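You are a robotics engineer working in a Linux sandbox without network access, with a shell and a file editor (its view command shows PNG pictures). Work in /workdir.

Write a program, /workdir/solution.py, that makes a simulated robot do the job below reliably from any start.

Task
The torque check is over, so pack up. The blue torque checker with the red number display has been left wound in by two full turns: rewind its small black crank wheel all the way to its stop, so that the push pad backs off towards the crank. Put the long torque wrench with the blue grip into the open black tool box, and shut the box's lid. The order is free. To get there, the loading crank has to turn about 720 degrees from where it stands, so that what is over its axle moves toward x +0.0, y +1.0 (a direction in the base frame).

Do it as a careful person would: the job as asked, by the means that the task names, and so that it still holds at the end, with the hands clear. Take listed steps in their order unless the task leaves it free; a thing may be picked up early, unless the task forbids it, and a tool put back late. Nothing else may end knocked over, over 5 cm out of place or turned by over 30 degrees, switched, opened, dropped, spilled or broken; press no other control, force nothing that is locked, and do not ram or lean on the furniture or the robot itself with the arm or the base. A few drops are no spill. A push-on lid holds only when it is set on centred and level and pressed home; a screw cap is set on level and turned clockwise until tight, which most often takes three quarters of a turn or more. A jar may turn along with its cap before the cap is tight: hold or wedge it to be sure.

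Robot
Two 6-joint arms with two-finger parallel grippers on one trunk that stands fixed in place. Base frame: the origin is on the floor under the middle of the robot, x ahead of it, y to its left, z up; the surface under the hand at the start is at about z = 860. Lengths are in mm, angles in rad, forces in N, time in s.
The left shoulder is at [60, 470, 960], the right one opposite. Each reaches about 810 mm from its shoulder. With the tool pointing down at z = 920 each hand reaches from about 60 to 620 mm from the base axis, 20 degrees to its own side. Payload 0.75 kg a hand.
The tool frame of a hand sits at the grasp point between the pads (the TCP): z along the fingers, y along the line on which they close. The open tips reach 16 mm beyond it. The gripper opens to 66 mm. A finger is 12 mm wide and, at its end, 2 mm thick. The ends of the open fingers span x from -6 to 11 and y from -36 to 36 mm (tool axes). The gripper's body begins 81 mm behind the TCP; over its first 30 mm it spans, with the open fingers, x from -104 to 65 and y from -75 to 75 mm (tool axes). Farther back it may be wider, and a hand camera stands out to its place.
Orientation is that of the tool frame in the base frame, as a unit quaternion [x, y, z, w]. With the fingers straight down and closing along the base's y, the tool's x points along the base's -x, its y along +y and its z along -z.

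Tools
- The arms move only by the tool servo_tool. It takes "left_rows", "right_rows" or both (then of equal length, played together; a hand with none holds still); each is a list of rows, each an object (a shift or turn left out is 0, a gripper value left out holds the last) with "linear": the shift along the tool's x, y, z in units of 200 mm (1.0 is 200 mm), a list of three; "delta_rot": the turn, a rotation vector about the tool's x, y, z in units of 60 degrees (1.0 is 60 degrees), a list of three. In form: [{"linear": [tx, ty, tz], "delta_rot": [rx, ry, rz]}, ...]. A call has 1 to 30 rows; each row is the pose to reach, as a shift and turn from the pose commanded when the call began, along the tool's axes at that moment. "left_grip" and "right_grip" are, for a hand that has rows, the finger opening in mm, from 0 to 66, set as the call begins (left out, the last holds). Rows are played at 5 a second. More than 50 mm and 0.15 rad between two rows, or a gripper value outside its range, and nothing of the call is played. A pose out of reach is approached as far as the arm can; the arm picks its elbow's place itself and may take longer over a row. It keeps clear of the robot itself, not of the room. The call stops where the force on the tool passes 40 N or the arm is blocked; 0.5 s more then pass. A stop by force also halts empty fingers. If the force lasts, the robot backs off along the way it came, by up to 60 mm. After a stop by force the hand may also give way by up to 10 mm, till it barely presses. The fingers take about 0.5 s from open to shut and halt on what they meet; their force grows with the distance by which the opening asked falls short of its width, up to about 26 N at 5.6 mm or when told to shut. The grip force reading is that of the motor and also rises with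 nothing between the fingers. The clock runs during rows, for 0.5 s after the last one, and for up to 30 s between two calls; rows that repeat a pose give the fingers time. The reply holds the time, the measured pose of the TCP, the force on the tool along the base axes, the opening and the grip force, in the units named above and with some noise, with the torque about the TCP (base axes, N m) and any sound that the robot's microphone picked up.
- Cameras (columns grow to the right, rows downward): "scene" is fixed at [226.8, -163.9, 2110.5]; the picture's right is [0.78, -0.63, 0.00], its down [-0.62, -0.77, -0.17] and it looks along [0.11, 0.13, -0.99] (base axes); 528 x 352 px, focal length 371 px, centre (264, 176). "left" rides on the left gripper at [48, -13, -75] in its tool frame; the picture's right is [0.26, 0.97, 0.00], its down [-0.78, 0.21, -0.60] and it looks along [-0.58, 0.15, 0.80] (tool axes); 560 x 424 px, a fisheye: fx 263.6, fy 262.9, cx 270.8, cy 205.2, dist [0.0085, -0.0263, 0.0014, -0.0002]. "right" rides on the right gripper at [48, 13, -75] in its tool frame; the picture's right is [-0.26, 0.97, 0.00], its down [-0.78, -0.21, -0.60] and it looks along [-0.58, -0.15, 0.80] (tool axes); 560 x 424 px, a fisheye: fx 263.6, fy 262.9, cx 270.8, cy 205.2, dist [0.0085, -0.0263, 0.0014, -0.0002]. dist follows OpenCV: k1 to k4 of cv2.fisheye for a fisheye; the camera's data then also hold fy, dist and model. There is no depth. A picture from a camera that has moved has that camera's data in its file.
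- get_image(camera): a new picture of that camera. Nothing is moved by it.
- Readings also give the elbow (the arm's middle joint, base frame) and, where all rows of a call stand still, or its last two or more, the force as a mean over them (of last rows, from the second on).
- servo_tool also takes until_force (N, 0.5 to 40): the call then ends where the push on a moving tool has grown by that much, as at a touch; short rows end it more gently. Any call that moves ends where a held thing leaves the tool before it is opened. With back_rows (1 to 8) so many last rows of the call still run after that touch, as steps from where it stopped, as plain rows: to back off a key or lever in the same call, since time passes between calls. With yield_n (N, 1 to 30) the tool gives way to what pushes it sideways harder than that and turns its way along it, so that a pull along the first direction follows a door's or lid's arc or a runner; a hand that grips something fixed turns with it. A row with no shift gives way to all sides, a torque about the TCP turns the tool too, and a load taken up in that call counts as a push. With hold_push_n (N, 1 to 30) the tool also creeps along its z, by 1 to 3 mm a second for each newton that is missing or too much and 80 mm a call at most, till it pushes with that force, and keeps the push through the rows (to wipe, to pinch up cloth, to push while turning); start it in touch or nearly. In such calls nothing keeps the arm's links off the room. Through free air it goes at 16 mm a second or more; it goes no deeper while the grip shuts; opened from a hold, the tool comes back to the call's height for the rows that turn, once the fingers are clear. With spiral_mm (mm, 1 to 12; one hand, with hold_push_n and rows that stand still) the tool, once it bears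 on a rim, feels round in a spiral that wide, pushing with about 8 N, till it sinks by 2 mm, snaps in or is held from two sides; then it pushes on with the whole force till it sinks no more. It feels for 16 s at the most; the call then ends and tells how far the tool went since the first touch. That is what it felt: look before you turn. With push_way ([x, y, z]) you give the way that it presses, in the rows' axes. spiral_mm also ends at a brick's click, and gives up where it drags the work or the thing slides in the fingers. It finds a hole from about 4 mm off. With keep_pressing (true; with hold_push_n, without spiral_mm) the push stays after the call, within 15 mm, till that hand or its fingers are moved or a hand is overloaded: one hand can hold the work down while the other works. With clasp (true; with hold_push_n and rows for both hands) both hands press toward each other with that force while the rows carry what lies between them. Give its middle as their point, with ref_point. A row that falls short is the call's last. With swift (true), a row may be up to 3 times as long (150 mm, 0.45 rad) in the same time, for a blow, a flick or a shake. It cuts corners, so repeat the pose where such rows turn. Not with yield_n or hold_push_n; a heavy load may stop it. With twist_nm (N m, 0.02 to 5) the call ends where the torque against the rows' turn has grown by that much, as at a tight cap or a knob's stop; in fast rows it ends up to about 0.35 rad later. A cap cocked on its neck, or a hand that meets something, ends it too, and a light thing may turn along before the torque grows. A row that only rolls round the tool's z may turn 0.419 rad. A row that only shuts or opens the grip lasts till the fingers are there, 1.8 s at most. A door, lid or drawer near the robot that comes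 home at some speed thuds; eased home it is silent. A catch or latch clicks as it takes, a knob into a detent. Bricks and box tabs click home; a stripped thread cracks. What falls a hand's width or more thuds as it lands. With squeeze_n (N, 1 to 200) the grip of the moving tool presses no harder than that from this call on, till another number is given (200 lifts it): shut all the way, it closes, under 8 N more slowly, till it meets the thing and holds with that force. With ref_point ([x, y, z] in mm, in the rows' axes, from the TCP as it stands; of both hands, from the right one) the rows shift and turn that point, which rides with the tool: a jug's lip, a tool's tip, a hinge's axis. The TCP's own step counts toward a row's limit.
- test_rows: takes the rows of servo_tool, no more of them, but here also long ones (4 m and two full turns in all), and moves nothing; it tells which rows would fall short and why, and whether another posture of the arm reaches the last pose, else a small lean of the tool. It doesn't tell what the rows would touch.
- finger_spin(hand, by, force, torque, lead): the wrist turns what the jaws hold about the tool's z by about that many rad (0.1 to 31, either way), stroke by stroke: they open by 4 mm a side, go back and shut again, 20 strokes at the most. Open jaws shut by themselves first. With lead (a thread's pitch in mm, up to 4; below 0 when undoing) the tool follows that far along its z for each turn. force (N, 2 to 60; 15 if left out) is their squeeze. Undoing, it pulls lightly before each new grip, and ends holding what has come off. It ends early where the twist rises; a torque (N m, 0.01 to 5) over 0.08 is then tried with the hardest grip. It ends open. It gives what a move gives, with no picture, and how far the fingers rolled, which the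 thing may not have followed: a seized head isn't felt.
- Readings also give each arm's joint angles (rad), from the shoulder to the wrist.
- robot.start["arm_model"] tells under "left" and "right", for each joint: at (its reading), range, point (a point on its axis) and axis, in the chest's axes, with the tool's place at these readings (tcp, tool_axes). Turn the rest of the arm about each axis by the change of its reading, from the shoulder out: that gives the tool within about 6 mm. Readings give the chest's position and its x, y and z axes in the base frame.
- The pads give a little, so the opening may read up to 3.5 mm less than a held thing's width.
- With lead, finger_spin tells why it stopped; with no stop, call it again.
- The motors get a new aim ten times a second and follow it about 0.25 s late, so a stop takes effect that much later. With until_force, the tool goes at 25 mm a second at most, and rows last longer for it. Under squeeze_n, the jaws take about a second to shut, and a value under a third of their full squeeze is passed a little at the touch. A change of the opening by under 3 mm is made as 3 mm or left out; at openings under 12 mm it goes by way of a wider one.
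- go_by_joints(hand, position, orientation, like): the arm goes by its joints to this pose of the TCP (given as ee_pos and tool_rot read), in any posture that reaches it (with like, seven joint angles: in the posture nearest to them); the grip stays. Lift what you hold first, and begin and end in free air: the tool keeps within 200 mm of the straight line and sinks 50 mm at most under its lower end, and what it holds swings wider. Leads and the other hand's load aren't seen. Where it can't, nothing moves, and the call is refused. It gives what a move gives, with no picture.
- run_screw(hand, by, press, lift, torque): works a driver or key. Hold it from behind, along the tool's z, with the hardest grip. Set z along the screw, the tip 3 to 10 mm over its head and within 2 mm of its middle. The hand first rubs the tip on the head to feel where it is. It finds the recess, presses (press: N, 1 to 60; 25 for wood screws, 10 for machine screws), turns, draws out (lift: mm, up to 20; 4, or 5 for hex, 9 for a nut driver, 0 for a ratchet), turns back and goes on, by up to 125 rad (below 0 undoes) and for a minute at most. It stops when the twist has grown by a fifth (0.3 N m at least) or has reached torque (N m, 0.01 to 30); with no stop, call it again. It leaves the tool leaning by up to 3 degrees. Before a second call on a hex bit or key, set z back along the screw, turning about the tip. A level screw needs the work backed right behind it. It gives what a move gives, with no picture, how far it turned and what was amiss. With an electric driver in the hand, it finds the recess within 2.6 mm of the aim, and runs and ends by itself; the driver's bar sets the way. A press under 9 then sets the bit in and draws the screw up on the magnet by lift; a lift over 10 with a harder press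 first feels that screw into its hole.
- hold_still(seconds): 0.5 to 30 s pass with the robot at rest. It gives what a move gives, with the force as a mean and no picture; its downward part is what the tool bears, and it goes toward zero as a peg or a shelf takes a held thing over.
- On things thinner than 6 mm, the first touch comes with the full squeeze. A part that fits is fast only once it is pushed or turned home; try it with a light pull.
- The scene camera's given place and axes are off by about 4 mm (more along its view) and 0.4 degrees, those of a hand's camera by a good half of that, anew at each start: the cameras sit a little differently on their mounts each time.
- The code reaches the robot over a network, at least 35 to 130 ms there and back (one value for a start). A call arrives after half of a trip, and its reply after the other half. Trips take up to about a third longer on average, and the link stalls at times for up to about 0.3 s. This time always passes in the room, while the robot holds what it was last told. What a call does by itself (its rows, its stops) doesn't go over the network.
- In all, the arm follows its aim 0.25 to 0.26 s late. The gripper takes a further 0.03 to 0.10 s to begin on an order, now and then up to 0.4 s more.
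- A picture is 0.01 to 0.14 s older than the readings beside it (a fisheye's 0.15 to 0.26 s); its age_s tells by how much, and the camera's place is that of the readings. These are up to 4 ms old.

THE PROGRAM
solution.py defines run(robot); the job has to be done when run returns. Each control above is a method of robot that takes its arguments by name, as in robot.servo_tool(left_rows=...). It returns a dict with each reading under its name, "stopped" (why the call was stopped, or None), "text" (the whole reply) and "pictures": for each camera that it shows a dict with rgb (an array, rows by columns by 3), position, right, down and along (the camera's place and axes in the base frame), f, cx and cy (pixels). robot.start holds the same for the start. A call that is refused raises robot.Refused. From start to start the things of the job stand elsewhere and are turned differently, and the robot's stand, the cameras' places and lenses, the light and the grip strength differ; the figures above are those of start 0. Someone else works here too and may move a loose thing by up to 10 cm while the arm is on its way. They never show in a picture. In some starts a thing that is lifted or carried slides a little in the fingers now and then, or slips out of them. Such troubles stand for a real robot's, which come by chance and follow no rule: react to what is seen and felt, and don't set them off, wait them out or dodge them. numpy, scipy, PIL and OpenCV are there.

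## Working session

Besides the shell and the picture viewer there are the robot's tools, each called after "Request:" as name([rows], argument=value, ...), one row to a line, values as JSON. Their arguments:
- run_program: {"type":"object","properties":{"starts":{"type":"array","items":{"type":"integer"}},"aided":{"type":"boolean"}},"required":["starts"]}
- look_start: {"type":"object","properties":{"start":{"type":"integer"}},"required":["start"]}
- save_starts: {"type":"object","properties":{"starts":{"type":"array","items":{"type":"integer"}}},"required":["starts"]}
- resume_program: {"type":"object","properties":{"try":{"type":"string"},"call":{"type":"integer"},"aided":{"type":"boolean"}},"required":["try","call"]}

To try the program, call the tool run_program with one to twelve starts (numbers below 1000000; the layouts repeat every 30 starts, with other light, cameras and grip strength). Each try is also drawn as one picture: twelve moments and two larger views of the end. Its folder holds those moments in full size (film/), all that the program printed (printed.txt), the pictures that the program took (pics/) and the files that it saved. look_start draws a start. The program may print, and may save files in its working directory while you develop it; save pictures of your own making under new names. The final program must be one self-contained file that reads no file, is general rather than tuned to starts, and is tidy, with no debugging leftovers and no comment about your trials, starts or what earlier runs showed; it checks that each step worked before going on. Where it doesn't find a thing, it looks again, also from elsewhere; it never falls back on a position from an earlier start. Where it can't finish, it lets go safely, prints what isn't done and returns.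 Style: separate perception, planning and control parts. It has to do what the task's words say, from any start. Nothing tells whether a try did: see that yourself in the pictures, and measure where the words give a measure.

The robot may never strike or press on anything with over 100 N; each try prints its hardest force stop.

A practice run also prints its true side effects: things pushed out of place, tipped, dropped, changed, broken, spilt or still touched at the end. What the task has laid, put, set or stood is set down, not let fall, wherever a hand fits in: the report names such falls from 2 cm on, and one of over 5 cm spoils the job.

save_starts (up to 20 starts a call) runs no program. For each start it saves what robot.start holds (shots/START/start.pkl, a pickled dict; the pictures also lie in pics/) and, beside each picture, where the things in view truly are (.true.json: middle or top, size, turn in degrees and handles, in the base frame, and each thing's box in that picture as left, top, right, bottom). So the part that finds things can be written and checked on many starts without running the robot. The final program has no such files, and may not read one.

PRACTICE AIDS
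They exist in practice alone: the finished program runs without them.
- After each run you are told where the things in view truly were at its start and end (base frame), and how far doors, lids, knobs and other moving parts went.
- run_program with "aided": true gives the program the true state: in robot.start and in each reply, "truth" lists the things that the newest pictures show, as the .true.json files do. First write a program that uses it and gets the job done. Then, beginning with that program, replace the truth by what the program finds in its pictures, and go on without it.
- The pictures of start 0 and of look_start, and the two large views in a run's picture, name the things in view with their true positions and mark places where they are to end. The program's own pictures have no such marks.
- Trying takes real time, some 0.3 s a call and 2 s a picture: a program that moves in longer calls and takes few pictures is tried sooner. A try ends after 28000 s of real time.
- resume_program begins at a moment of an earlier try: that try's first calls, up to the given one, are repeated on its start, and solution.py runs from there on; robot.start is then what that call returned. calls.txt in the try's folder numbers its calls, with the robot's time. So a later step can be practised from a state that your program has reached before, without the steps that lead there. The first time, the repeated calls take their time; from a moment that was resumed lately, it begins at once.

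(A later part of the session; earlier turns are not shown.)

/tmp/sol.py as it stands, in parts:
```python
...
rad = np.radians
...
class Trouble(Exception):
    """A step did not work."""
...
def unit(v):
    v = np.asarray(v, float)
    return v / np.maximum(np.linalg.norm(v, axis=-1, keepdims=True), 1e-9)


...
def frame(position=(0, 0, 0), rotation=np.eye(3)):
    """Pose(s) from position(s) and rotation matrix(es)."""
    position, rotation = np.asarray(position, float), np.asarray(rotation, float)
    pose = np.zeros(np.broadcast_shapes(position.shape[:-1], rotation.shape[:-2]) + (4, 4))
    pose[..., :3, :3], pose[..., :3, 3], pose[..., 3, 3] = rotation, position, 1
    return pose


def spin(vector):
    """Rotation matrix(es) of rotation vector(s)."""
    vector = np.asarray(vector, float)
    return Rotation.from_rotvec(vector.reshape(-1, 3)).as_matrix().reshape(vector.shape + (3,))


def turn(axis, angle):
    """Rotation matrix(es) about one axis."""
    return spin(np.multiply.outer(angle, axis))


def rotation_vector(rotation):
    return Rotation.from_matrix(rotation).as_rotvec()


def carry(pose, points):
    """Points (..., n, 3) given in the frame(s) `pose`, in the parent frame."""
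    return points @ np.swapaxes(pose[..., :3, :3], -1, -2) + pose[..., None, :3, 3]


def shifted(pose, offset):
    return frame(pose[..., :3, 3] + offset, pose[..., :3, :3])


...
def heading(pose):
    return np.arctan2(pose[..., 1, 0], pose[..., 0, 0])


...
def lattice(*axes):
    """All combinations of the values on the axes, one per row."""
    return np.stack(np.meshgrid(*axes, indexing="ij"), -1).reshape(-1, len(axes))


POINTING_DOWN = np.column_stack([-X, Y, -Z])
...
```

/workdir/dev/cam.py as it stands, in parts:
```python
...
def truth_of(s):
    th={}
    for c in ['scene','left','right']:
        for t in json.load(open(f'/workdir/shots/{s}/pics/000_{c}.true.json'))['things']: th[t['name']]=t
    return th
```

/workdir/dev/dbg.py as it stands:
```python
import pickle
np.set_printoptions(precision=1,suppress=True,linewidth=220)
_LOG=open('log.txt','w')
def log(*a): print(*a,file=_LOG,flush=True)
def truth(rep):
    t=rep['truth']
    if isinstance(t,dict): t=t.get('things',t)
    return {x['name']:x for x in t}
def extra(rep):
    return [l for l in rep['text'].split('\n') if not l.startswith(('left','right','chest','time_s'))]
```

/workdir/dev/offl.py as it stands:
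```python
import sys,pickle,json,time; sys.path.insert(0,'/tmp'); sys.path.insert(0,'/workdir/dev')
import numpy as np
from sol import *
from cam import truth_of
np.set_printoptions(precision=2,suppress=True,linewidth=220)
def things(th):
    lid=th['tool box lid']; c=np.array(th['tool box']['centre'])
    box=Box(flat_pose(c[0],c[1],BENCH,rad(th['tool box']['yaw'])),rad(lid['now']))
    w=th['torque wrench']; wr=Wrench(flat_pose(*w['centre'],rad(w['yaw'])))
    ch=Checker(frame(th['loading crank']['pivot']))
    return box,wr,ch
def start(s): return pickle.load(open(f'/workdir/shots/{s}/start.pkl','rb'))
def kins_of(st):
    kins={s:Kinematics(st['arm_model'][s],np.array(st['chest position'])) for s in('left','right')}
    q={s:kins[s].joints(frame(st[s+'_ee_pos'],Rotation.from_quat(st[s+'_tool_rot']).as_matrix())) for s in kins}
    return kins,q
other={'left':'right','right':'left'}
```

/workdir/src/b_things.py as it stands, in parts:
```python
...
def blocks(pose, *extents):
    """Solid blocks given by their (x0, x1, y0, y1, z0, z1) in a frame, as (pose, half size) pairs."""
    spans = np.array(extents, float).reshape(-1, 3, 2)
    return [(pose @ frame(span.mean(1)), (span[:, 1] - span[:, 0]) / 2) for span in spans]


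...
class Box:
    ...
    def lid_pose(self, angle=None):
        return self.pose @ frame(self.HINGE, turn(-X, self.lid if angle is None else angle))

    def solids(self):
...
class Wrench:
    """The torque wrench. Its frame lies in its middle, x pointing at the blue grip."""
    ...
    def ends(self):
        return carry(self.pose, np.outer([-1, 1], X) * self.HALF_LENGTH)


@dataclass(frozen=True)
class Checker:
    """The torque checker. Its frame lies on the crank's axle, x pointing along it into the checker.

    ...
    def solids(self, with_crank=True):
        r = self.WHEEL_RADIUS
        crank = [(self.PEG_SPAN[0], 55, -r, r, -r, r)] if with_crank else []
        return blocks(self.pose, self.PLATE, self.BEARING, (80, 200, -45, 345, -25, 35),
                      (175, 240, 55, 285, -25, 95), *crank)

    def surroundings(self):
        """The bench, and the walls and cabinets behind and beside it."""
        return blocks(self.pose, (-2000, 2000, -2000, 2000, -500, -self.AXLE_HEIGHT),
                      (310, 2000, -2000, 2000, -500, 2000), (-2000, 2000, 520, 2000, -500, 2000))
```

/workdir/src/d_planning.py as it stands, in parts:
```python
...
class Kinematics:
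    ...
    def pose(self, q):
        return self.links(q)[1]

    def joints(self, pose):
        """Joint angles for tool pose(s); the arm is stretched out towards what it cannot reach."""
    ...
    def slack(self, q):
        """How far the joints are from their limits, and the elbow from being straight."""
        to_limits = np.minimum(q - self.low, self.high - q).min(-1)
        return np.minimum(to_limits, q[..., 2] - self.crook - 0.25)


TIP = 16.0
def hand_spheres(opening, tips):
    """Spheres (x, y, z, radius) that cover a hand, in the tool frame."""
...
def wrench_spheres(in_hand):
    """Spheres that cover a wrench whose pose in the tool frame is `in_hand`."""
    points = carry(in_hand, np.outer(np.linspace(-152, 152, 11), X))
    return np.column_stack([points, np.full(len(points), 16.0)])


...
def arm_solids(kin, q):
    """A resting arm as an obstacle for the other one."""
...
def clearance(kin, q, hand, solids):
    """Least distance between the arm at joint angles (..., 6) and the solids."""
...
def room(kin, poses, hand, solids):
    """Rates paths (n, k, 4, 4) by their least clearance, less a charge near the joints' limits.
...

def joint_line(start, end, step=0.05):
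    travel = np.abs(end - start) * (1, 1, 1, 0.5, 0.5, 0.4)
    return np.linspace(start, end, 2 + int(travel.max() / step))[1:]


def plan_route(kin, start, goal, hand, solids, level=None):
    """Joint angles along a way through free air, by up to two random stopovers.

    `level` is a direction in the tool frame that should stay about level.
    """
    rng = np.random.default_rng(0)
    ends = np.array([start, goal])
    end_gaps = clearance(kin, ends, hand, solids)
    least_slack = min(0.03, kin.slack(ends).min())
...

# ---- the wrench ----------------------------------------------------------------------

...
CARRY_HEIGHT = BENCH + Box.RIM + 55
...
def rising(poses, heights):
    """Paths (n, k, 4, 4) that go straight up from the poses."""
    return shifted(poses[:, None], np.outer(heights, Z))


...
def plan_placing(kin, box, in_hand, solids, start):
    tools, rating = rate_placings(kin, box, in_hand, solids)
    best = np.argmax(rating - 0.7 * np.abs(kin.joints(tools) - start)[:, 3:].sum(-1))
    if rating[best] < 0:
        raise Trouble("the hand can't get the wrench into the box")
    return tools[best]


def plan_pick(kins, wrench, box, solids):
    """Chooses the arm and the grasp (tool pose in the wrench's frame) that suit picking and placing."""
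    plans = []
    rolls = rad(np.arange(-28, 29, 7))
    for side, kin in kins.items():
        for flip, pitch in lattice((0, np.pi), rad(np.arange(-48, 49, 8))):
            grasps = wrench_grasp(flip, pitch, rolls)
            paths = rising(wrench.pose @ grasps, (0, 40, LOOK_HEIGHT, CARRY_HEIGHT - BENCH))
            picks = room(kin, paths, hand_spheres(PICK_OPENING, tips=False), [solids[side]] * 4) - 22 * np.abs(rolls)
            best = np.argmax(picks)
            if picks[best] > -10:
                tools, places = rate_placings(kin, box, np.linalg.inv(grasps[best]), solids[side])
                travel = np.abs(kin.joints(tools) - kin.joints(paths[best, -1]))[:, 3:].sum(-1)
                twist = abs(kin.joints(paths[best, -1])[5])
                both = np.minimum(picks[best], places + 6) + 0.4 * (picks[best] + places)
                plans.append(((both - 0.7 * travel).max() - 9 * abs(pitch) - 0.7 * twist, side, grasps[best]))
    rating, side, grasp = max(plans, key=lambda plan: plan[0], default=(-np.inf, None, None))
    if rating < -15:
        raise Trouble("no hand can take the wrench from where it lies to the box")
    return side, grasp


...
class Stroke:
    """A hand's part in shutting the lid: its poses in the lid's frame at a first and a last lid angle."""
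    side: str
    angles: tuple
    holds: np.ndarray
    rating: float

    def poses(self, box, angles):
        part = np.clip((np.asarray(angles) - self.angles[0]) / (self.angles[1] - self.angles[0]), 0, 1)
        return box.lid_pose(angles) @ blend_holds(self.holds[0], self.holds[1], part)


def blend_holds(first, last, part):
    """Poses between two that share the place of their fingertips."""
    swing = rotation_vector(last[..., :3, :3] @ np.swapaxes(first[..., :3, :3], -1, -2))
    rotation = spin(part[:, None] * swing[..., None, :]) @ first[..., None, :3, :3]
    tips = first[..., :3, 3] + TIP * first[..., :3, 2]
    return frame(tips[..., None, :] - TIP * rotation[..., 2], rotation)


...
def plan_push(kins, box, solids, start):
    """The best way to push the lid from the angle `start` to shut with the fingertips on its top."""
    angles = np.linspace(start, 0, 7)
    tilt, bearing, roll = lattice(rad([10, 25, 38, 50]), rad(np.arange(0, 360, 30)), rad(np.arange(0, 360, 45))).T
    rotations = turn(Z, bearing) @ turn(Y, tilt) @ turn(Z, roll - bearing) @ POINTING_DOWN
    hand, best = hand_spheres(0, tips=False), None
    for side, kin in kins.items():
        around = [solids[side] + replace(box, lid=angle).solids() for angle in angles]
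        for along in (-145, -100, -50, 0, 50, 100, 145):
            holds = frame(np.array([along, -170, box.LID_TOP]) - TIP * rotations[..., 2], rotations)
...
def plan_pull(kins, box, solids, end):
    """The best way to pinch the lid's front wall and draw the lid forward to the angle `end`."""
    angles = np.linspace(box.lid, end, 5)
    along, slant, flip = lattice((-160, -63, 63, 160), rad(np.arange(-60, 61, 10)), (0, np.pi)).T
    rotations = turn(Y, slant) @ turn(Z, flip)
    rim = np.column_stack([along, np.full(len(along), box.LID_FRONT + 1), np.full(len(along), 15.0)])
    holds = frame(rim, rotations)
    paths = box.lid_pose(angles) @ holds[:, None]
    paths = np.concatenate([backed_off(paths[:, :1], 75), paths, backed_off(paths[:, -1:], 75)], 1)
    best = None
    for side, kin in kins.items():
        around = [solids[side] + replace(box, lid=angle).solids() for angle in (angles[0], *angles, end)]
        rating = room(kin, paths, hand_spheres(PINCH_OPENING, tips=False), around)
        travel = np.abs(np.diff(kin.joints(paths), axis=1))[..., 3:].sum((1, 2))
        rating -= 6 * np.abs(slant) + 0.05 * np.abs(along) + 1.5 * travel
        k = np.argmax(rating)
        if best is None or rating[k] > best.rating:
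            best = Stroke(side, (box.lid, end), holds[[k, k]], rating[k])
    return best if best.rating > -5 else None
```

View /workdir/v/m0.png

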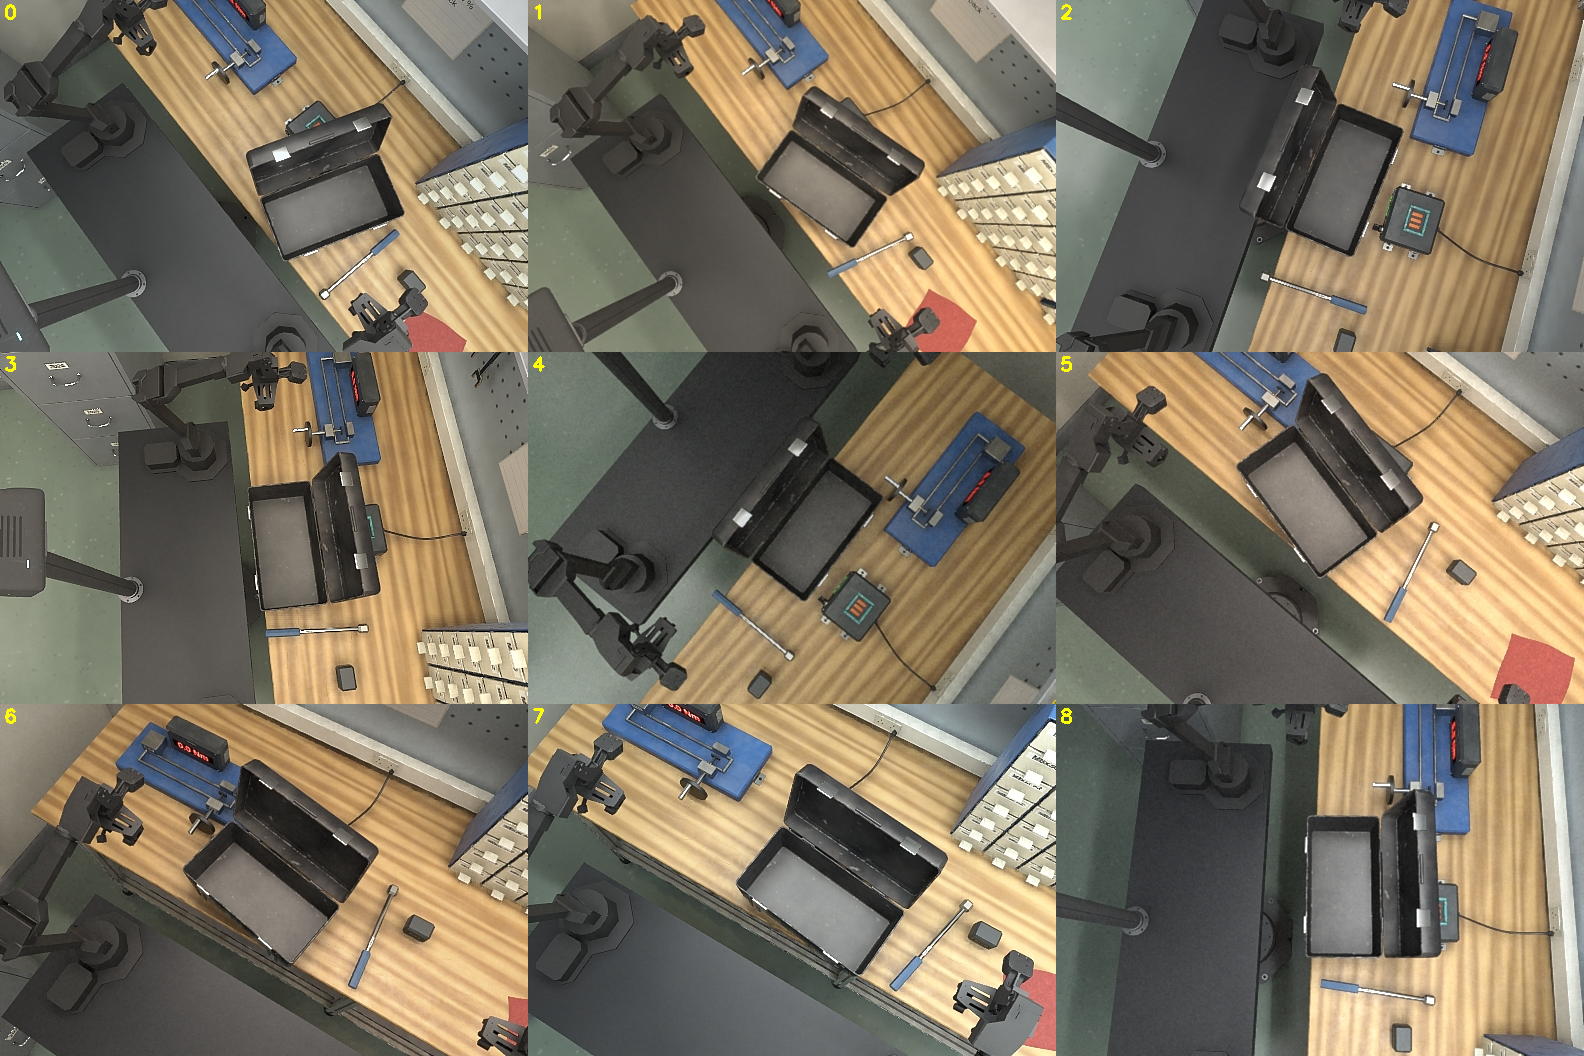

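View /workdir/v/m1.png

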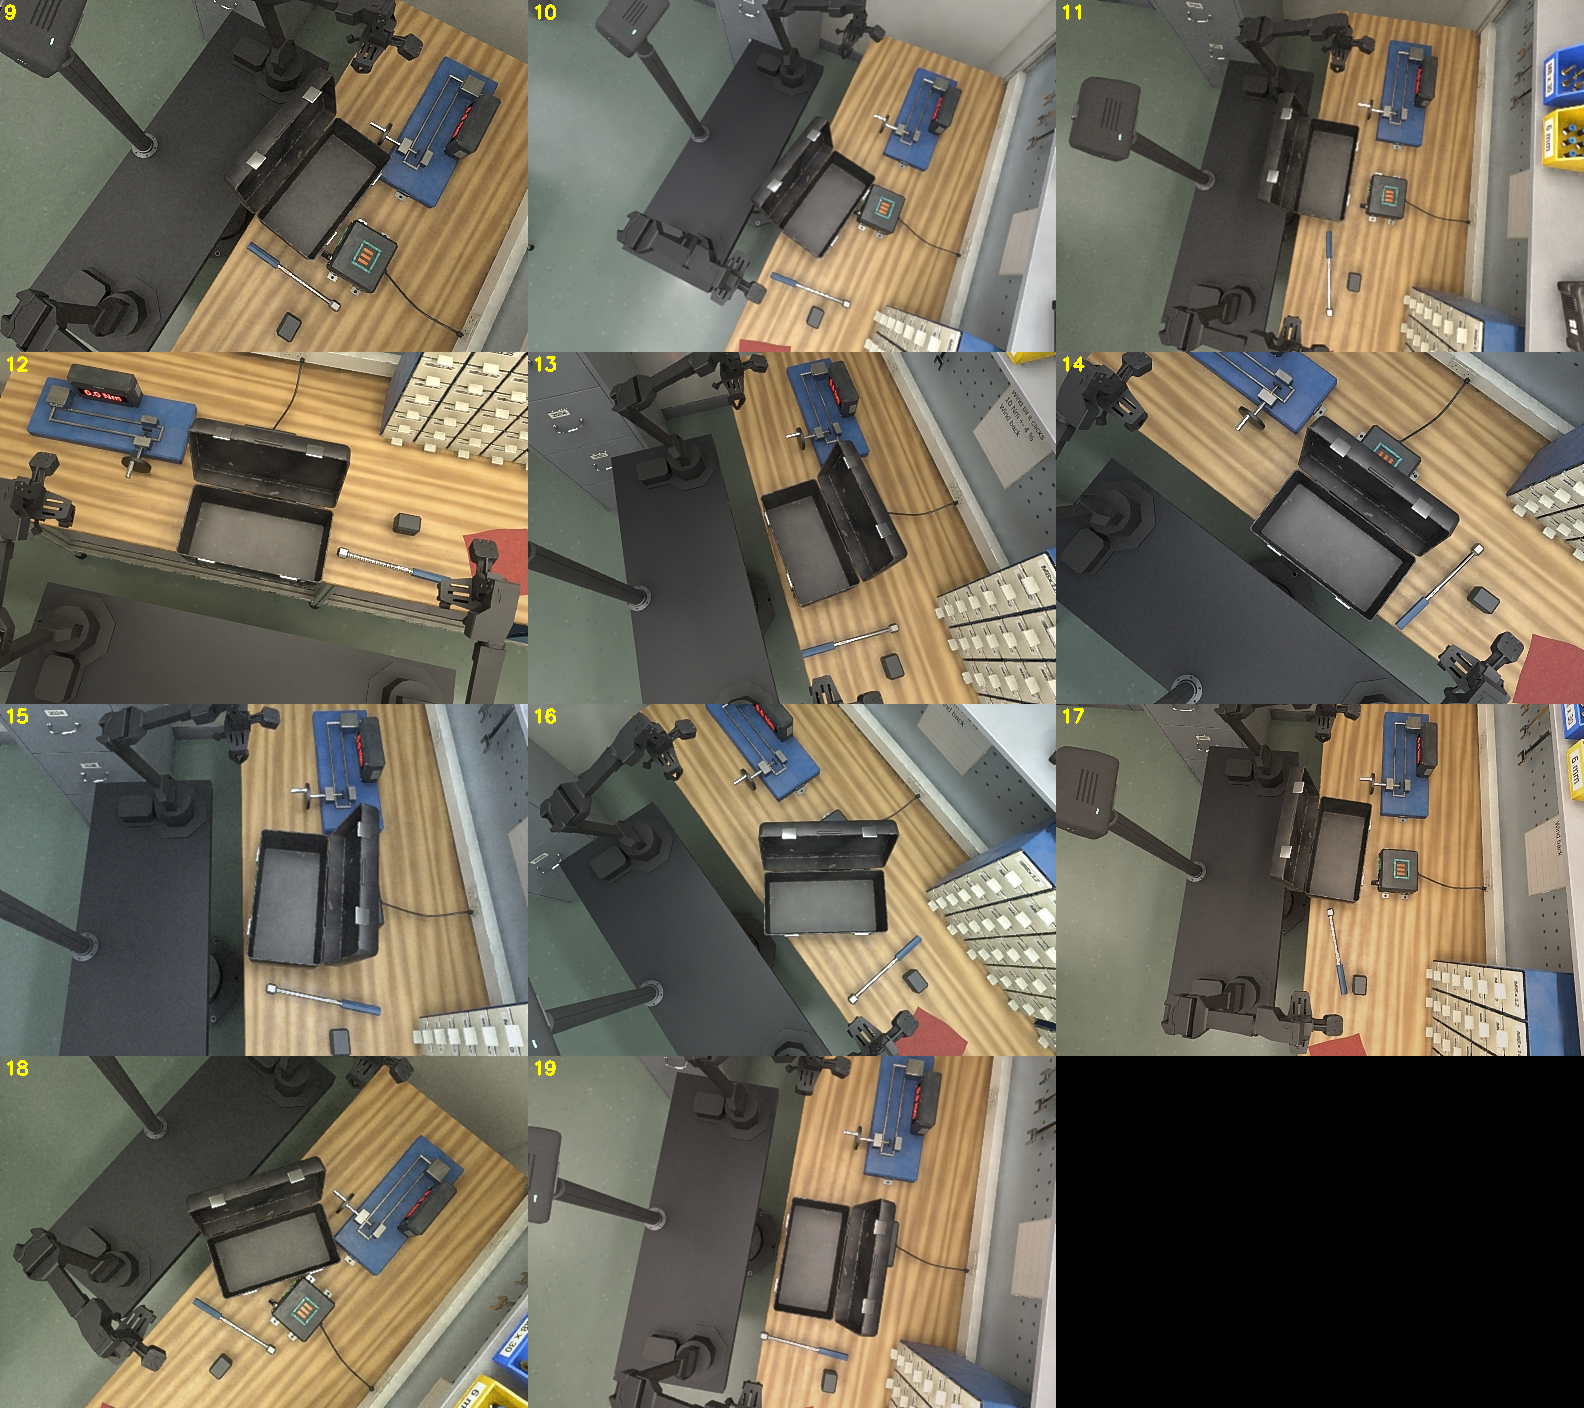

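```bash
cd /workdir && cat src/a_geometry.py src/b_things.py src/d_planning.py > /tmp/sol.py && cd dev && cat > t_dbg.py <<'E'
from offl import *
st=start(0); kins,q=kins_of(st); K=kins['right']
print(K.low,K.high,K.upper,K.fore,K.hand,K.crook,K.shoulder)
for s in map(int,sys.argv[1:]):
    st=start(s); box,wr,ch=things(truth_of(s)); kins,q=kins_of(st)
    fixed={sd:ch.solids()+ch.surroundings()+arm_solids(kins[other[sd]],q[other[sd]]) for sd in kins}
    sol={sd:fixed[sd]+box.solids() for sd in kins}
    print(s,'box',box.pose[:2,3],'%.0f'%np.degrees(heading(box.pose)),'wr',wr.pose[:2,3],'%.0f'%np.degrees(heading(wr.pose)),'ch',ch.pose[:2,3])
    try:
        side,g=plan_pick(kins,wr,box,sol); K=kins[side]; pick=wr.pose@g; inh=np.linalg.inv(g)
        place=plan_placing(K,box,inh,sol[side],K.joints(pick))
        up=shifted(pick,Z*(CARRY_HEIGHT-873)); over=shifted(place,Z*(CARRY_HEIGHT-880))
        h=np.vstack([hand_spheres(16,True),wrench_spheres(inh)])
        print('   ',side,K.joints(up),K.joints(over),'gaps',clearance(K,K.joints(np.array([up,over])),h,sol[side]),'z',g[:3,2])
    except Trouble as e: print(s,'TROUBLE',e)
E
python3 t_dbg.py $(seq 0 19)
```

```text
[-3.05 -1.82  0.03 -3.05  0.2  -3.05] [3.05 1.22 3.11 3.05 2.2  3.05] 305.894916597187 299.9737655195867 199.70585870224235 0.19593222669043178 [  59.8 -470.   959.9]
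0 box [ 447. -216.] -18 wr [ 414. -419.] 0 ch [470. 370.]
    right [ 0.17 -0.18  1.86 -0.05  1.2   0.18] [ 0.68  0.24  1.33 -0.24  1.42  1.02] gaps [58.53 53.2 ] z [ 0.28  0.   -0.96]
1 box [421. -66.] -74 wr [ 424. -356.] 167 ch [520. 420.]
    right [0.19 0.21 1.38 0.22 1.76 0.41] [0.75 0.61 0.75 0.25 1.65 2.08] gaps [62.25 53.2 ] z [ 0.28 -0.12 -0.95]
2 box [406.  97.] 85 wr [ 420. -245.] 0 ch [520. 420.]
    right [ 0.78 -0.1   1.91 -0.62  0.9   1.07] [ 0.9   0.72  0.68  0.39  1.16 -0.63] gaps [118.27  46.65] z [ 0.64  0.   -0.77]
3 box [329.  70.] -90 wr [ 400. -204.] 177 ch [470. 470.]
    right [0.47 0.41 1.13 0.42 1.84 0.54] [1.05 0.67 0.68 0.12 1.38 2.6 ] gaps [31.12 53.2 ] z [ 0.41 -0.22 -0.89]
4 box [440.   9.] 91 wr [ 472. -353.] 179 ch [570. 270.]
    right [ 0.4  -0.15  1.96 -0.41  0.72  0.64] [ 0.72  0.56  0.98  0.56  1.18 -0.97] gaps [120.74  32.83] z [-0.64  0.   -0.77]
5 box [464. 134.] -103 wr [ 514. -233.] -168 ch [570. 420.]
5 TROUBLE no hand can take the wrench from where it lies to the box
6 box [404. 151.] -101 wr [ 480. -184.] -176 ch [520. 420.]
    right [ 0.8   0.11  1.71 -0.77  0.79  1.14] [ 1.    0.78  0.65  0.27  0.91 -0.5 ] gaps [85.29 46.65] z [-0.74  0.   -0.67]
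7 box [395. -60.] -97 wr [ 465. -382.] 166 ch [520. 420.]
    right [ 0.25  0.1   1.51 -0.07  1.41  0.5 ] [ 0.86  0.57  0.8   0.08  1.66 -0.58] gaps [45.92 53.2 ] z [-0.14  0.   -0.99]
8 box [424. 110.] -88 wr [ 536. -183.] 173 ch [570. 420.]
    right [ 0.73  0.27  1.49 -0.75  0.84  1.27] [ 0.9   0.75  0.71  0.48  0.95 -0.93] gaps [75.36 53.2 ] z [-0.74 -0.08 -0.66]
9 box [383. 160.] 82 wr [ 441. -108.] 177 ch [470. 420.]
    right [ 0.98  0.19  1.62 -0.83  0.85  1.56] [ 1.06  0.81  0.59  0.18  0.9  -0.52] gaps [63.44 53.2 ] z [-0.74 -0.16 -0.65]
10 box [470. -84.] 79 wr [ 546. -415.] -175 ch [570. 370.]
    right [ 0.12  0.08  1.63 -0.02  0.87  0.04] [ 0.61  0.45  1.09  0.47  1.27 -0.81] gaps [109.46  33.66] z [-0.53  0.   -0.85]
11 box [319. 112.] 89 wr [ 399. -293.] 100 ch [470. 420.]
    right [ 0.19  0.03  1.69  0.56  1.43 -1.64] [ 1.06  0.67  0.72  0.27  1.26 -0.51] gaps [61.31 46.65] z [ 0.53  0.   -0.85]
12 box [414.  20.] -90 wr [ 423. -383.] -94 ch [570. 420.]
    right [-0.06  0.    1.73  0.56  1.43  1.49] [0.82 0.62 0.8  0.38 1.31 2.37] gaps [59.26 53.2 ] z [-0.53  0.   -0.85]
13 box [411.   2.] -86 wr [ 456. -342.] 179 ch [520. 420.]
    right [ 0.39 -0.06  1.76 -0.19  1.07  0.47] [ 0.83  0.69  0.64  0.3   1.52 -0.78] gaps [130.05  53.2 ] z [-0.41  0.   -0.91]
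14 box [363. -80.] -90 wr [ 461. -389.] 171 ch [520. 320.]
    right [0.2  0.17 1.41 0.   1.56 0.36] [ 0.91  0.51  0.89  0.    1.74 -0.66] gaps [43.42 53.2 ] z [ 0.  0. -1.]
15 box [431. 106.] -98 wr [ 515. -184.] -13 ch [520. 470.]
    right [ 0.72  0.23  1.5  -0.57  0.88  1.28] [ 0.93  0.77  0.6   0.2   1.07 -0.61] gaps [53.03 46.65] z [ 0.64  0.19 -0.74]
16 box [ 456. -112.] -35 wr [ 497. -413.] 4 ch [520. 420.]
    right [ 0.13  0.18  1.4  -0.01  1.42  0.07] [ 0.78  0.64  0.68 -0.12  1.7   1.38] gaps [93.97 53.2 ] z [ 0.14  0.   -0.99]
17 box [388. 107.] 85 wr [ 410. -280.] -76 ch [520. 420.]
    right [ 0.16  0.11  1.65  0.7   1.48 -1.76] [ 0.94  0.7   0.72  0.38  1.13 -0.6 ] gaps [51.94 46.65] z [-0.64  0.   -0.77]
18 box [431. -70.] 58 wr [ 498. -350.] -171 ch [520. 220.]
    right [ 0.27  0.23  1.33 -0.02  1.44  0.12] [ 0.81  0.64  0.67  0.03  1.69 -0.19] gaps [71.28 53.2 ] z [-0.14  0.   -0.99]
19 box [415. -48.] -90 wr [ 442. -371.] -5 ch [520. 420.]
    right [ 0.31 -0.06  1.72 -0.11  1.22  0.42] [ 0.8   0.58  0.79  0.19  1.56 -0.75] gaps [108.14  53.2 ] z [ 0.28  0.   -0.96]
```

```bash
cd /workdir && python3 - <<'E'
import re
s=open('src/d_planning.py').read()
a=s.index('def plan_route'); b=s.index('# ---- the wrench')
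s=s[:a]+'''def plan_route(kin, start, goal, hand, solids):
    """Joint angles along a way through free air, found by growing random trees from both ends."""
    rng = np.random.default_rng(0)
    ends = np.array([start, goal])
    end_gaps = clearance(kin, ends, hand, solids)
    least_slack = min(0.03, kin.slack(ends).min() - 0.01)

    def free(q, wanted):
        needed = np.minimum(wanted, (end_gaps - 3 + 60 * (np.abs(q[:, None] - ends) * SWAY).max(-1)).min(-1))
        return (clearance(kin, q, hand, solids) >= needed) & (kin.slack(q) >= least_slack)

    def grow(tree, target, wanted):
        """Extends a tree (a list of ways from its root) towards the target and returns the new way."""
        way = tree[np.argmin(np.linalg.norm((np.array([way[-1] for way in tree]) - target) * SWAY, axis=1))]
        line = joint_line(way[-1], target)
        for q in line[np.cumprod(free(line, wanted)) > 0]:
            way = way + [q]
            tree.append(way)
        return way

    def straightened(way, wanted):
        route, here = [], 0
        while here < len(way) - 1:
            there = next((k for k in range(len(way) - 1, here + 1, -1)
                          if free(joint_line(way[here], way[k]), wanted).all()), here + 1)
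            route += list(joint_line(way[here], way[there]))
            here = there
        return route

    for wanted in (35, 22, 10):
        between = kin.pose(start + rng.uniform(-0.1, 1.1, (600, 1)) * (goal - start))
        spread = np.linspace(0.3, 1.3, 600)[:, None]
        targets = kin.joints(frame(between[:, :3, 3] + spread * rng.normal((-30, 0, 40), (110, 110, 70), (600, 3)),
                                   spin(spread * rng.normal(0, (0.2, 0.2, 0.6), (600, 3))) @ between[:, :3, :3]))
        trees = [[start]], [[goal]]
        for k, target in enumerate([goal, *targets[free(targets, wanted)]]):
            one = grow(trees[k % 2], target, wanted)
            other = grow(trees[1 - k % 2], one[-1], wanted)
            if np.allclose(one[-1], other[-1]):
                way = (one + other[::-1])[::1 if k % 2 == 0 else -1]
                back = straightened([start, *straightened(way, wanted)][::-1], wanted)
                return np.array([goal, *back][-2::-1])
    raise Trouble("there is no free way for the arm")


'''+s[b:]
s=s.replace('''def joint_line(start, end, step=0.05):
    travel = np.abs(end - start) * (1, 1, 1, 0.5, 0.5, 0.4)
    return np.linspace(start, end, 2 + int(travel.max() / step))[1:]''','''SWAY = np.array([1, 1, 1, 0.5, 0.5, 0.4])


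def joint_line(start, end, step=0.05):
    return np.linspace(start, end, 2 + int((np.abs(end - start) * SWAY).max() / step))[1:]''')
a=s.index('# ---- the wrench')
open('src/d_planning.py','w').write(s[:a])
open('src/e_plan_jobs.py','w').write(s[a:])
E
cat > src/e_plan_jobs.py <<'E'
# ---- the wrench ----------------------------------------------------------------------

PICK_OPENING, DROP_OPENING = 46.0, 30.0
LOOK_HEIGHT, OVER_RIM = 110.0, 42.0


def wrench_grasp(along, flip, pitch, roll):
    """Tool pose(s) in the frame of a lying wrench, the fingers across its shaft."""
    rotation = turn(X, roll) @ turn(Y, pitch) @ turn(Z, flip) @ POINTING_DOWN
    return frame(along * X - rotation[..., 2] * (TIP - 10), rotation)


def rising(poses, heights):
    """Paths (n, k, 4, 4) that go straight up from the poses."""
    return shifted(poses[:, None], np.outer(heights, Z))


def plan_placing(kin, box, in_hand, solids, start):
    """The rating and the tool's path of the best way to lower a held wrench to the box's floor.

    At long reach the wrench comes in tipped, since the wrist then stays nearer to the shoulder.
    """
    end, along, across, roll, tip = lattice((0, np.pi), (-12, 0, 12), (-15, 0, 15), rad([-12, -6, 0, 6, 12]),
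                                            rad([-20, -10, 0, 10, 20])).T
    shaft = unit(in_hand[:3, 0] * (1, 0, 1))
    upright = np.column_stack([shaft, Y, np.cross(shaft, Y)])
    upright = upright if upright[2, 2] < 0 else upright * (1, -1, -1)
    part = np.linspace(1, 0, 5)
    rise = box.RIM + OVER_RIM - box.FLOOR + Wrench.HALF_LENGTH * np.abs(np.sin(tip))
    middles = np.stack(np.broadcast_arrays(along[:, None], across[:, None],
                                           box.FLOOR + Wrench.RADIUS + np.outer(rise, part)), -1)
    attitudes = turn(Y, np.outer(tip, part)) @ (turn(Z, end) @ turn(X, roll))[:, None]
    paths = box.pose @ frame(middles, attitudes) @ np.linalg.inv(frame(in_hand[:3, 3], upright))
    rating = room(kin, paths, hand_spheres(DROP_OPENING, tips=False), [solids] * len(part))
    rating -= 0.25 * np.abs(along) + 0.05 * np.abs(across) + 8 * np.abs(roll) + 20 * np.abs(tip)
    rating -= 0.7 * np.abs(kin.joints(paths[:, 0]) - start)[:, 3:].sum(-1)
    return rating.max(), paths[np.argmax(rating)]


def plan_pick(kins, wrench, box, solids):
    """Chooses the arm and the grasp (tool pose in the wrench's frame) that suit picking and placing."""
    plans = []
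    rolls = rad(np.arange(-28, 29, 7))
    hand = hand_spheres(PICK_OPENING, tips=False)
    for offsets in ((0,), (-20, 20), (-40, 40)):
        for side, kin in kins.items():
            around = solids[side] + wrench.solids()
            for offset, flip, pitch in lattice(offsets, (0, np.pi), rad(np.arange(-48, 49, 8))):
                grasps = wrench_grasp(Wrench.BALANCE + offset, flip, pitch, rolls)
                paths = rising(wrench.pose @ grasps, (0, 40, LOOK_HEIGHT))
                picks = room(kin, paths, hand, [around] * 3) - 22 * np.abs(rolls)
                best = np.argmax(picks)
                if picks[best] > -5:
                    lifted = kin.joints(paths[best, -1])
                    placing, _ = plan_placing(kin, box, np.linalg.inv(grasps[best]), solids[side], lifted)
                    both = min(picks[best], placing + 6) + 0.4 * (picks[best] + placing)
                    plans.append((both - 9 * abs(pitch) - 0.7 * abs(lifted[5]) - 0.3 * abs(offset), side, grasps[best]))
        rating, side, grasp = max(plans, key=lambda plan: plan[0], default=(-np.inf, None, None))
        if rating > 0:
            break
    if rating < -30:
        raise Trouble("no hand can take the wrench from where it lies to the box")
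    return side, grasp


# ---- the lid -------------------------------------------------------------------------

PINCH_OPENING = 50.0


@dataclass(frozen=True)
class Stroke:
    """A hand's part in shutting the lid: its poses in the lid's frame at a first and a last lid angle."""
    side: str
    angles: tuple
    holds: np.ndarray
    rating: float

    def poses(self, box, angles):
        part = np.clip((np.asarray(angles) - self.angles[0]) / (self.angles[1] - self.angles[0]), 0, 1)
        return box.lid_pose(angles) @ blend_holds(self.holds[0], self.holds[1], part)


def blend_holds(first, last, part):
    """Poses between two that share the place of their fingertips."""
    swing = rotation_vector(last[..., :3, :3] @ np.swapaxes(first[..., :3, :3], -1, -2))
    rotation = spin(part[:, None] * swing[..., None, :]) @ first[..., None, :3, :3]
    tips = first[..., :3, 3] + TIP * first[..., :3, 2]
    return frame(tips[..., None, :] - TIP * rotation[..., 2], rotation)


def backed_off(poses, distance):
    return poses @ frame(-distance * Z)


PUSH_GAP = 25.0


def plan_push(kins, box, solids, start):
    """The best way to push the lid from the angle `start` to shut with the fingertips on its top."""
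    angles = np.linspace(start, 0, 7)
    tilt, bearing, roll = lattice(rad([10, 25, 38, 50, 62, 74]), rad(np.arange(0, 360, 20)),
                                  rad(np.arange(0, 360, 45))).T
    rotations = turn(Z, bearing) @ turn(Y, tilt) @ turn(Z, roll - bearing) @ POINTING_DOWN
    hand, best = hand_spheres(0, tips=False), None
    for side, kin in kins.items():
        around = [solids[side] + replace(box, lid=angle).solids() for angle in angles]
        for along in (-150, -100, 0, 100, 150):
            holds = frame(np.array([along, -170, box.LID_TOP]) - TIP * rotations[..., 2], rotations)
            ends = []
            for k, charge in ((0, 3), (-1, 12)):
                paths = box.lid_pose(angles[k]) @ rising(holds, (0, PUSH_GAP))
                rating = room(kin, paths, hand, [around[k]] * 2) - charge * tilt
                kept = np.argsort(-rating)[:60]
                kept = kept[rating[kept] > -3]
                ends.append((kept, rating[kept], kin.joints(paths[kept, 0])))
            (firsts, first_rating, first_q), (lasts, last_rating, last_q) = ends
            travel = np.abs(first_q[:, None] - last_q)[..., 3:].sum(-1)
            promise = (first_rating[:, None] + last_rating) / 2 - 2.5 * travel - 0.02 * abs(along)
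            if not promise.size:
                continue
            i, j = np.unravel_index(np.argsort(-promise, axis=None)[:25], promise.shape)
            paths = box.lid_pose(angles) @ blend_holds(holds[firsts[i]], holds[lasts[j]], np.linspace(0, 1, 7))
            rating = promise[i, j] + np.minimum(room(kin, paths, hand, around) - 12, 0)
            k = np.argmax(rating)
            if best is None or rating[k] > best.rating:
                best = Stroke(side, (start, 0.0), holds[[firsts[i[k]], lasts[j[k]]]], rating[k])
    return best if best and best.rating > -8 else None


def plan_pull(kins, box, solids, end):
    """The best way to pinch the lid's front wall and draw the lid forward to the angle `end`."""
    angles = np.linspace(box.lid, end, 5)
    along, slant, flip = lattice((-160, -63, 63, 160), rad(np.arange(-60, 61, 10)), (0, np.pi)).T
    rotations = turn(Y, slant) @ turn(Z, flip)
    rim = np.column_stack([along, np.full(len(along), box.LID_FRONT + 1), np.full(len(along), 15.0)])
    holds = frame(rim, rotations)
    paths = box.lid_pose(angles) @ holds[:, None]
    paths = np.concatenate([backed_off(paths[:, :1], 75), paths, backed_off(paths[:, -1:], 75)], 1)
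    best = None
    for side, kin in kins.items():
        around = [solids[side] + replace(box, lid=angle).solids() for angle in (angles[0], *angles, end)]
        rating = room(kin, paths, hand_spheres(PINCH_OPENING, tips=False), around)
        travel = np.abs(np.diff(kin.joints(paths), axis=1))[..., 3:].sum((1, 2))
        rating -= 6 * np.abs(slant) + 0.05 * np.abs(along) + 1.5 * travel
        k = np.argmax(rating)
        if best is None or rating[k] > best.rating:
            best = Stroke(side, (box.lid, end), holds[[k, k]], rating[k])
    return best if best.rating > -5 else None
E
python3 - <<'E'
s=open('/workdir/src/b_things.py').read()
s=s.replace('''        return carry(self.pose, np.outer([-1, 1], X) * self.HALF_LENGTH)
''','''        return carry(self.pose, np.outer([-1, 1], X) * self.HALF_LENGTH)

    def solids(self):
        a, r = self.HALF_LENGTH, self.RADIUS
        return blocks(self.pose, (self.GRIP_FROM, a, -r, r, -r, r), (-a, self.HEAD_TO, -r, r, -r, r))
''')
open('/workdir/src/b_things.py','w').write(s)
E
cat > dev/t_plan.py <<'E'
from offl import *
what=sys.argv[1]
for s in map(int,sys.argv[2:]):
    st=start(s); box,wr,ch=things(truth_of(s)); kins,q=kins_of(st)
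    fixed={sd:ch.solids()+ch.surroundings()+arm_solids(kins[other[sd]],q[other[sd]]) for sd in kins}
    sol={sd:fixed[sd]+box.solids() for sd in kins}
    t=time.time()
    if 'w' in what:
      try:
        side,g=plan_pick(kins,wr,box,sol); K=kins[side]; pick=wr.pose@g; inh=np.linalg.inv(g)
        up=shifted(pick,Z*LOOK_HEIGHT)
        rt,path=plan_placing(K,box,inh,sol[side],K.joints(up)); place=path[-1]
        t1=time.time()
        r=plan_route(K,K.joints(up),K.joints(path[0]),np.vstack([hand_spheres(16,True),wrench_spheres(inh)]),sol[side])
        loc=np.linalg.inv(box.pose)@place
        print(s,side,'g',g[0,3].round(),g[:3,2],'cl %.0f'%clearance(K,K.joints(pick),hand_spheres(46,False),sol[side]+wr.solids()),'place %.0f'%rt,loc[:2,3].round(),loc[:3,2],'cl %.0f slack %.2f'%(clearance(K,K.joints(path),hand_spheres(30,False),sol[side]).min(),K.slack(K.joints(path)).min()),'route',len(r),'maxz %.0f'%K.pose(r)[:,2,3].max(),'slope %.2f'%np.abs((K.pose(r)@inh)[:,2,0]).max(),'t %.1f %.1f'%(t1-t,time.time()-t1))
      except Trouble as e: print(s,'TROUBLE',e)
    t=time.time()
    f=lambda p: None if p is None else (p.side[0],round(float(p.rating)),int(p.holds[0,0,3]),[int(np.degrees(np.arccos(abs(h[2,2])))) for h in p.holds])
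    if 'l' in what: print(s,'push',[f(plan_push(kins,box,fixed,rad(a))) for a in(105,75,60)],'pull',[f(plan_pull(kins,box,fixed,rad(a))) for a in (70,55)],'t %.1f'%(time.time()-t))
E
cat > mk.sh <<'E'
#!/bin/bash
# usage: mk.sh [experiment files...]   builds /tmp/sol.py and solution.py
cd /workdir; cat src/[a-z]_*.py > /tmp/sol.py
if [ $# -gt 0 ]; then cat /tmp/sol.py dev/dbg.py "$@" > solution.py; fi
E
chmod +x mk.sh; mv src/arm.py src/g_arm.py; mv src/kin.py dev/; ./mk.sh; cd dev; (python3 t_plan.py w $(seq 0 19) > /tmp/w.txt &  python3 t_plan.py l $(seq 0 19) > /tmp/l.txt; wait); cat /tmp/w.txt /tmp/l.txt
```

```text
0 right g -2.0 [ 0.28  0.   -0.96] cl 30 place 21 [-2.  0.] [ 0.28  0.   -0.96] cl 22 slack 0.75 route 19 maxz 1048 slope 0.09 t 0.7 0.1
1 right g -2.0 [ 0.28 -0.12 -0.95] cl 30 place 21 [2. 0.] [-0.28  0.   -0.96] cl 22 slack 0.30 route 17 maxz 1050 slope 0.09 t 0.3 0.1
2 right g -4.0 [ 0.64  0.   -0.77] cl 23 place 17 [-16.   0.] [ 0.64  0.   -0.77] cl 22 slack 0.24 route 28 maxz 1058 slope 0.13 t 0.2 0.1
3 right g -2.0 [ 0.28 -0.23 -0.93] cl 24 place 13 [2. 0.] [-0.28  0.   -0.96] cl 22 slack 0.31 route 27 maxz 1100 slope 0.34 t 0.3 0.1
4 right g 3.0 [-0.53  0.   -0.85] cl 23 place 7 [-15.  14.] [ 0.53  0.18 -0.83] cl 18 slack 0.32 route 25 maxz 1071 slope 0.17 t 0.2 0.0
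5 right g 4.0 [-0.64  0.09 -0.76] cl 8 place 0 [16. 14.] [-0.64  0.16 -0.75] cl 18 slack 0.14 route 44 maxz 1105 slope 0.34 t 0.1 0.2
6 right g 4.0 [-0.64  0.   -0.77] cl 9 place 10 [4. 0.] [-0.64  0.   -0.77] cl 22 slack 0.16 route 43 maxz 1108 slope 0.34 t 0.1 0.2
7 right g 1.0 [-0.14  0.   -0.99] cl 33 place 21 [1. 0.] [-0.14  0.   -0.99] cl 22 slack 0.35 route 34 maxz 1076 slope 0.13 t 0.5 0.2
8 right g 3.0 [-0.53 -0.1  -0.84] cl 21 place 2 [15. 14.] [-0.53  0.18 -0.83] cl 20 slack 0.14 route 47 maxz 1098 slope 0.34 t 0.1 0.2
9 right g 42.0 [-0.41 -0.33 -0.85] cl 19 place 6 [-54.   0.] [ 0.41 -0.   -0.91] cl 22 slack 0.14 route 24 maxz 1085 slope 0.34 t 0.5 0.1
10 right g 2.0 [-0.41  0.   -0.91] cl 35 place 15 [-2. 14.] [ 0.41  0.19 -0.89] cl 19 slack 0.37 route 17 maxz 1050 slope 0.07 t 0.2 0.0
11 right g -3.0 [ 0.53  0.   -0.85] cl 30 place 18 [-15.   0.] [ 0.53  0.   -0.85] cl 22 slack 0.28 route 24 maxz 1054 slope 0.12 t 0.3 0.1
12 right g -3.0 [ 0.53  0.   -0.85] cl 30 place 19 [3. 0.] [-0.53  0.   -0.85] cl 22 slack 0.36 route 40 maxz 1080 slope 0.39 t 0.3 0.2
13 right g 2.0 [-0.41  0.   -0.91] cl 35 place 19 [ 2. -0.] [-0.41  0.   -0.91] cl 22 slack 0.20 route 31 maxz 1095 slope 0.12 t 0.2 0.1
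14 right g 0.0 [ 0.  0. -1.] cl 32 place 21 [0. 0.] [ 0.  0. -1.] cl 22 slack 0.45 route 31 maxz 1081 slope 0.09 t 0.5 0.2
15 right g -3.0 [ 0.53  0.21 -0.82] cl 15 place 7 [ 3. 14.] [-0.53  0.18 -0.83] cl 20 slack 0.18 route 37 maxz 1129 slope 0.34 t 0.1 0.2
16 right g -2.0 [ 0.41  0.   -0.91] cl 35 place 20 [-2. -0.] [ 0.41 -0.   -0.91] cl 22 slack 0.27 route 24 maxz 1051 slope 0.12 t 0.3 0.1
17 right g -4.0 [ 0.64  0.   -0.77] cl 25 place 16 [-16.   0.] [ 0.64  0.   -0.77] cl 22 slack 0.27 route 36 maxz 1064 slope 0.37 t 0.2 0.1
18 right g 1.0 [-0.14  0.   -0.99] cl 26 place 21 [-1.  0.] [ 0.14 -0.   -0.99] cl 22 slack 0.22 route 18 maxz 1051 slope 0.02 t 0.3 0.0
19 right g -2.0 [ 0.28  0.   -0.96] cl 39 place 21 [2. 0.] [-0.28  0.   -0.96] cl 22 slack 0.35 route 28 maxz 1091 slope 0.09 t 0.4 0.1
0 push [None, None, ('r', 2, -152, [74, 9])] pull [('r', 20, 63, [0, 0]), ('r', 11, -63, [20, 20])] t 0.5
1 push [None, ('l', -6, -164, [61, 9]), ('l', 11, -162, [50, 10])] pull [('r', 18, 63, [0, 0]), ('l', 12, -63, [20, 20])] t 0.4
2 push [('l', 20, 99, [9, 10]), ('l', 20, 99, [9, 10]), ('l', 22, 97, [9, 10])] pull [None, None] t 0.8
3 push [None, ('l', -2, -162, [50, 9]), ('l', 10, -112, [50, 10])] pull [('l', 21, -63, [0, 0]), ('r', 11, 63, [20, 20])] t 0.5
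4 push [('l', 18, 151, [9, 9]), ('r', 20, -148, [10, 25]), ('r', 20, -101, [10, 24])] pull [None, None] t 0.7
5 push [None, None, None] pull [('l', 17, -63, [9, 9]), ('l', 10, -63, [20, 20])] t 0.4
6 push [None, None, ('r', -7, 164, [61, 25])] pull [('l', 20, 63, [0, 0]), ('l', 11, -63, [20, 20])] t 0.4
7 push [None, ('r', -7, 164, [61, 10]), ('r', 9, 162, [50, 10])] pull [('r', 21, 63, [0, 0]), ('r', 11, -63, [20, 20])] t 0.4
8 push [None, None, ('l', -7, -164, [61, 10])] pull [('l', 20, -63, [0, 0]), ('l', 12, -63, [20, 20])] t 0.4
9 push [('l', 22, 0, [9, 10]), ('l', 23, -3, [24, 10]), ('l', 23, -5, [24, 10])] pull [None, None] t 0.8
10 push [('r', 20, -151, [10, 9]), ('r', 21, -98, [9, 10]), ('r', 22, -97, [10, 10])] pull [('r', -1, -63, [29, 29]), ('r', 0, -63, [29, 29])] t 0.7
11 push [('l', 22, 1, [24, 9]), ('l', 23, 1, [24, 10]), ('l', 24, 0, [9, 10])] pull [('r', 5, -63, [29, 29]), ('r', 2, -63, [29, 29])] t 0.9
12 push [None, None, None] pull [('l', 20, -63, [0, 0]), ('r', 10, 63, [20, 20])] t 0.4
13 push [None, None, ('l', -6, -164, [61, 10])] pull [('l', 21, -63, [0, 0]), ('l', 10, -63, [20, 20])] t 0.4
14 push [None, None, ('r', 7, 112, [50, 10])] pull [('r', 21, 63, [0, 0]), ('r', 11, -63, [20, 20])] t 0.5
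15 push [None, None, None] pull [('l', 19, -63, [0, 0]), ('l', 11, -63, [20, 20])] t 0.4
16 push [('l', 17, -152, [9, 24]), ('l', 18, -152, [9, 24]), ('l', 19, -152, [9, 24])] pull [('r', 12, -63, [9, 9]), ('r', 6, -63, [20, 20])] t 0.5
17 push [('l', 20, 100, [9, 10]), ('l', 21, 98, [10, 10]), ('l', 22, 98, [10, 10])] pull [None, None] t 0.8
18 push [('r', 20, -105, [25, 9]), ('r', 21, -103, [25, 9]), ('r', 21, -106, [24, 10])] pull [('r', 18, -63, [20, 20]), ('r', 10, -63, [20, 20])] t 0.7
19 push [None, None, None] pull [('r', 20, 63, [0, 0]), ('l', 10, -63, [20, 20])] t 0.4
```

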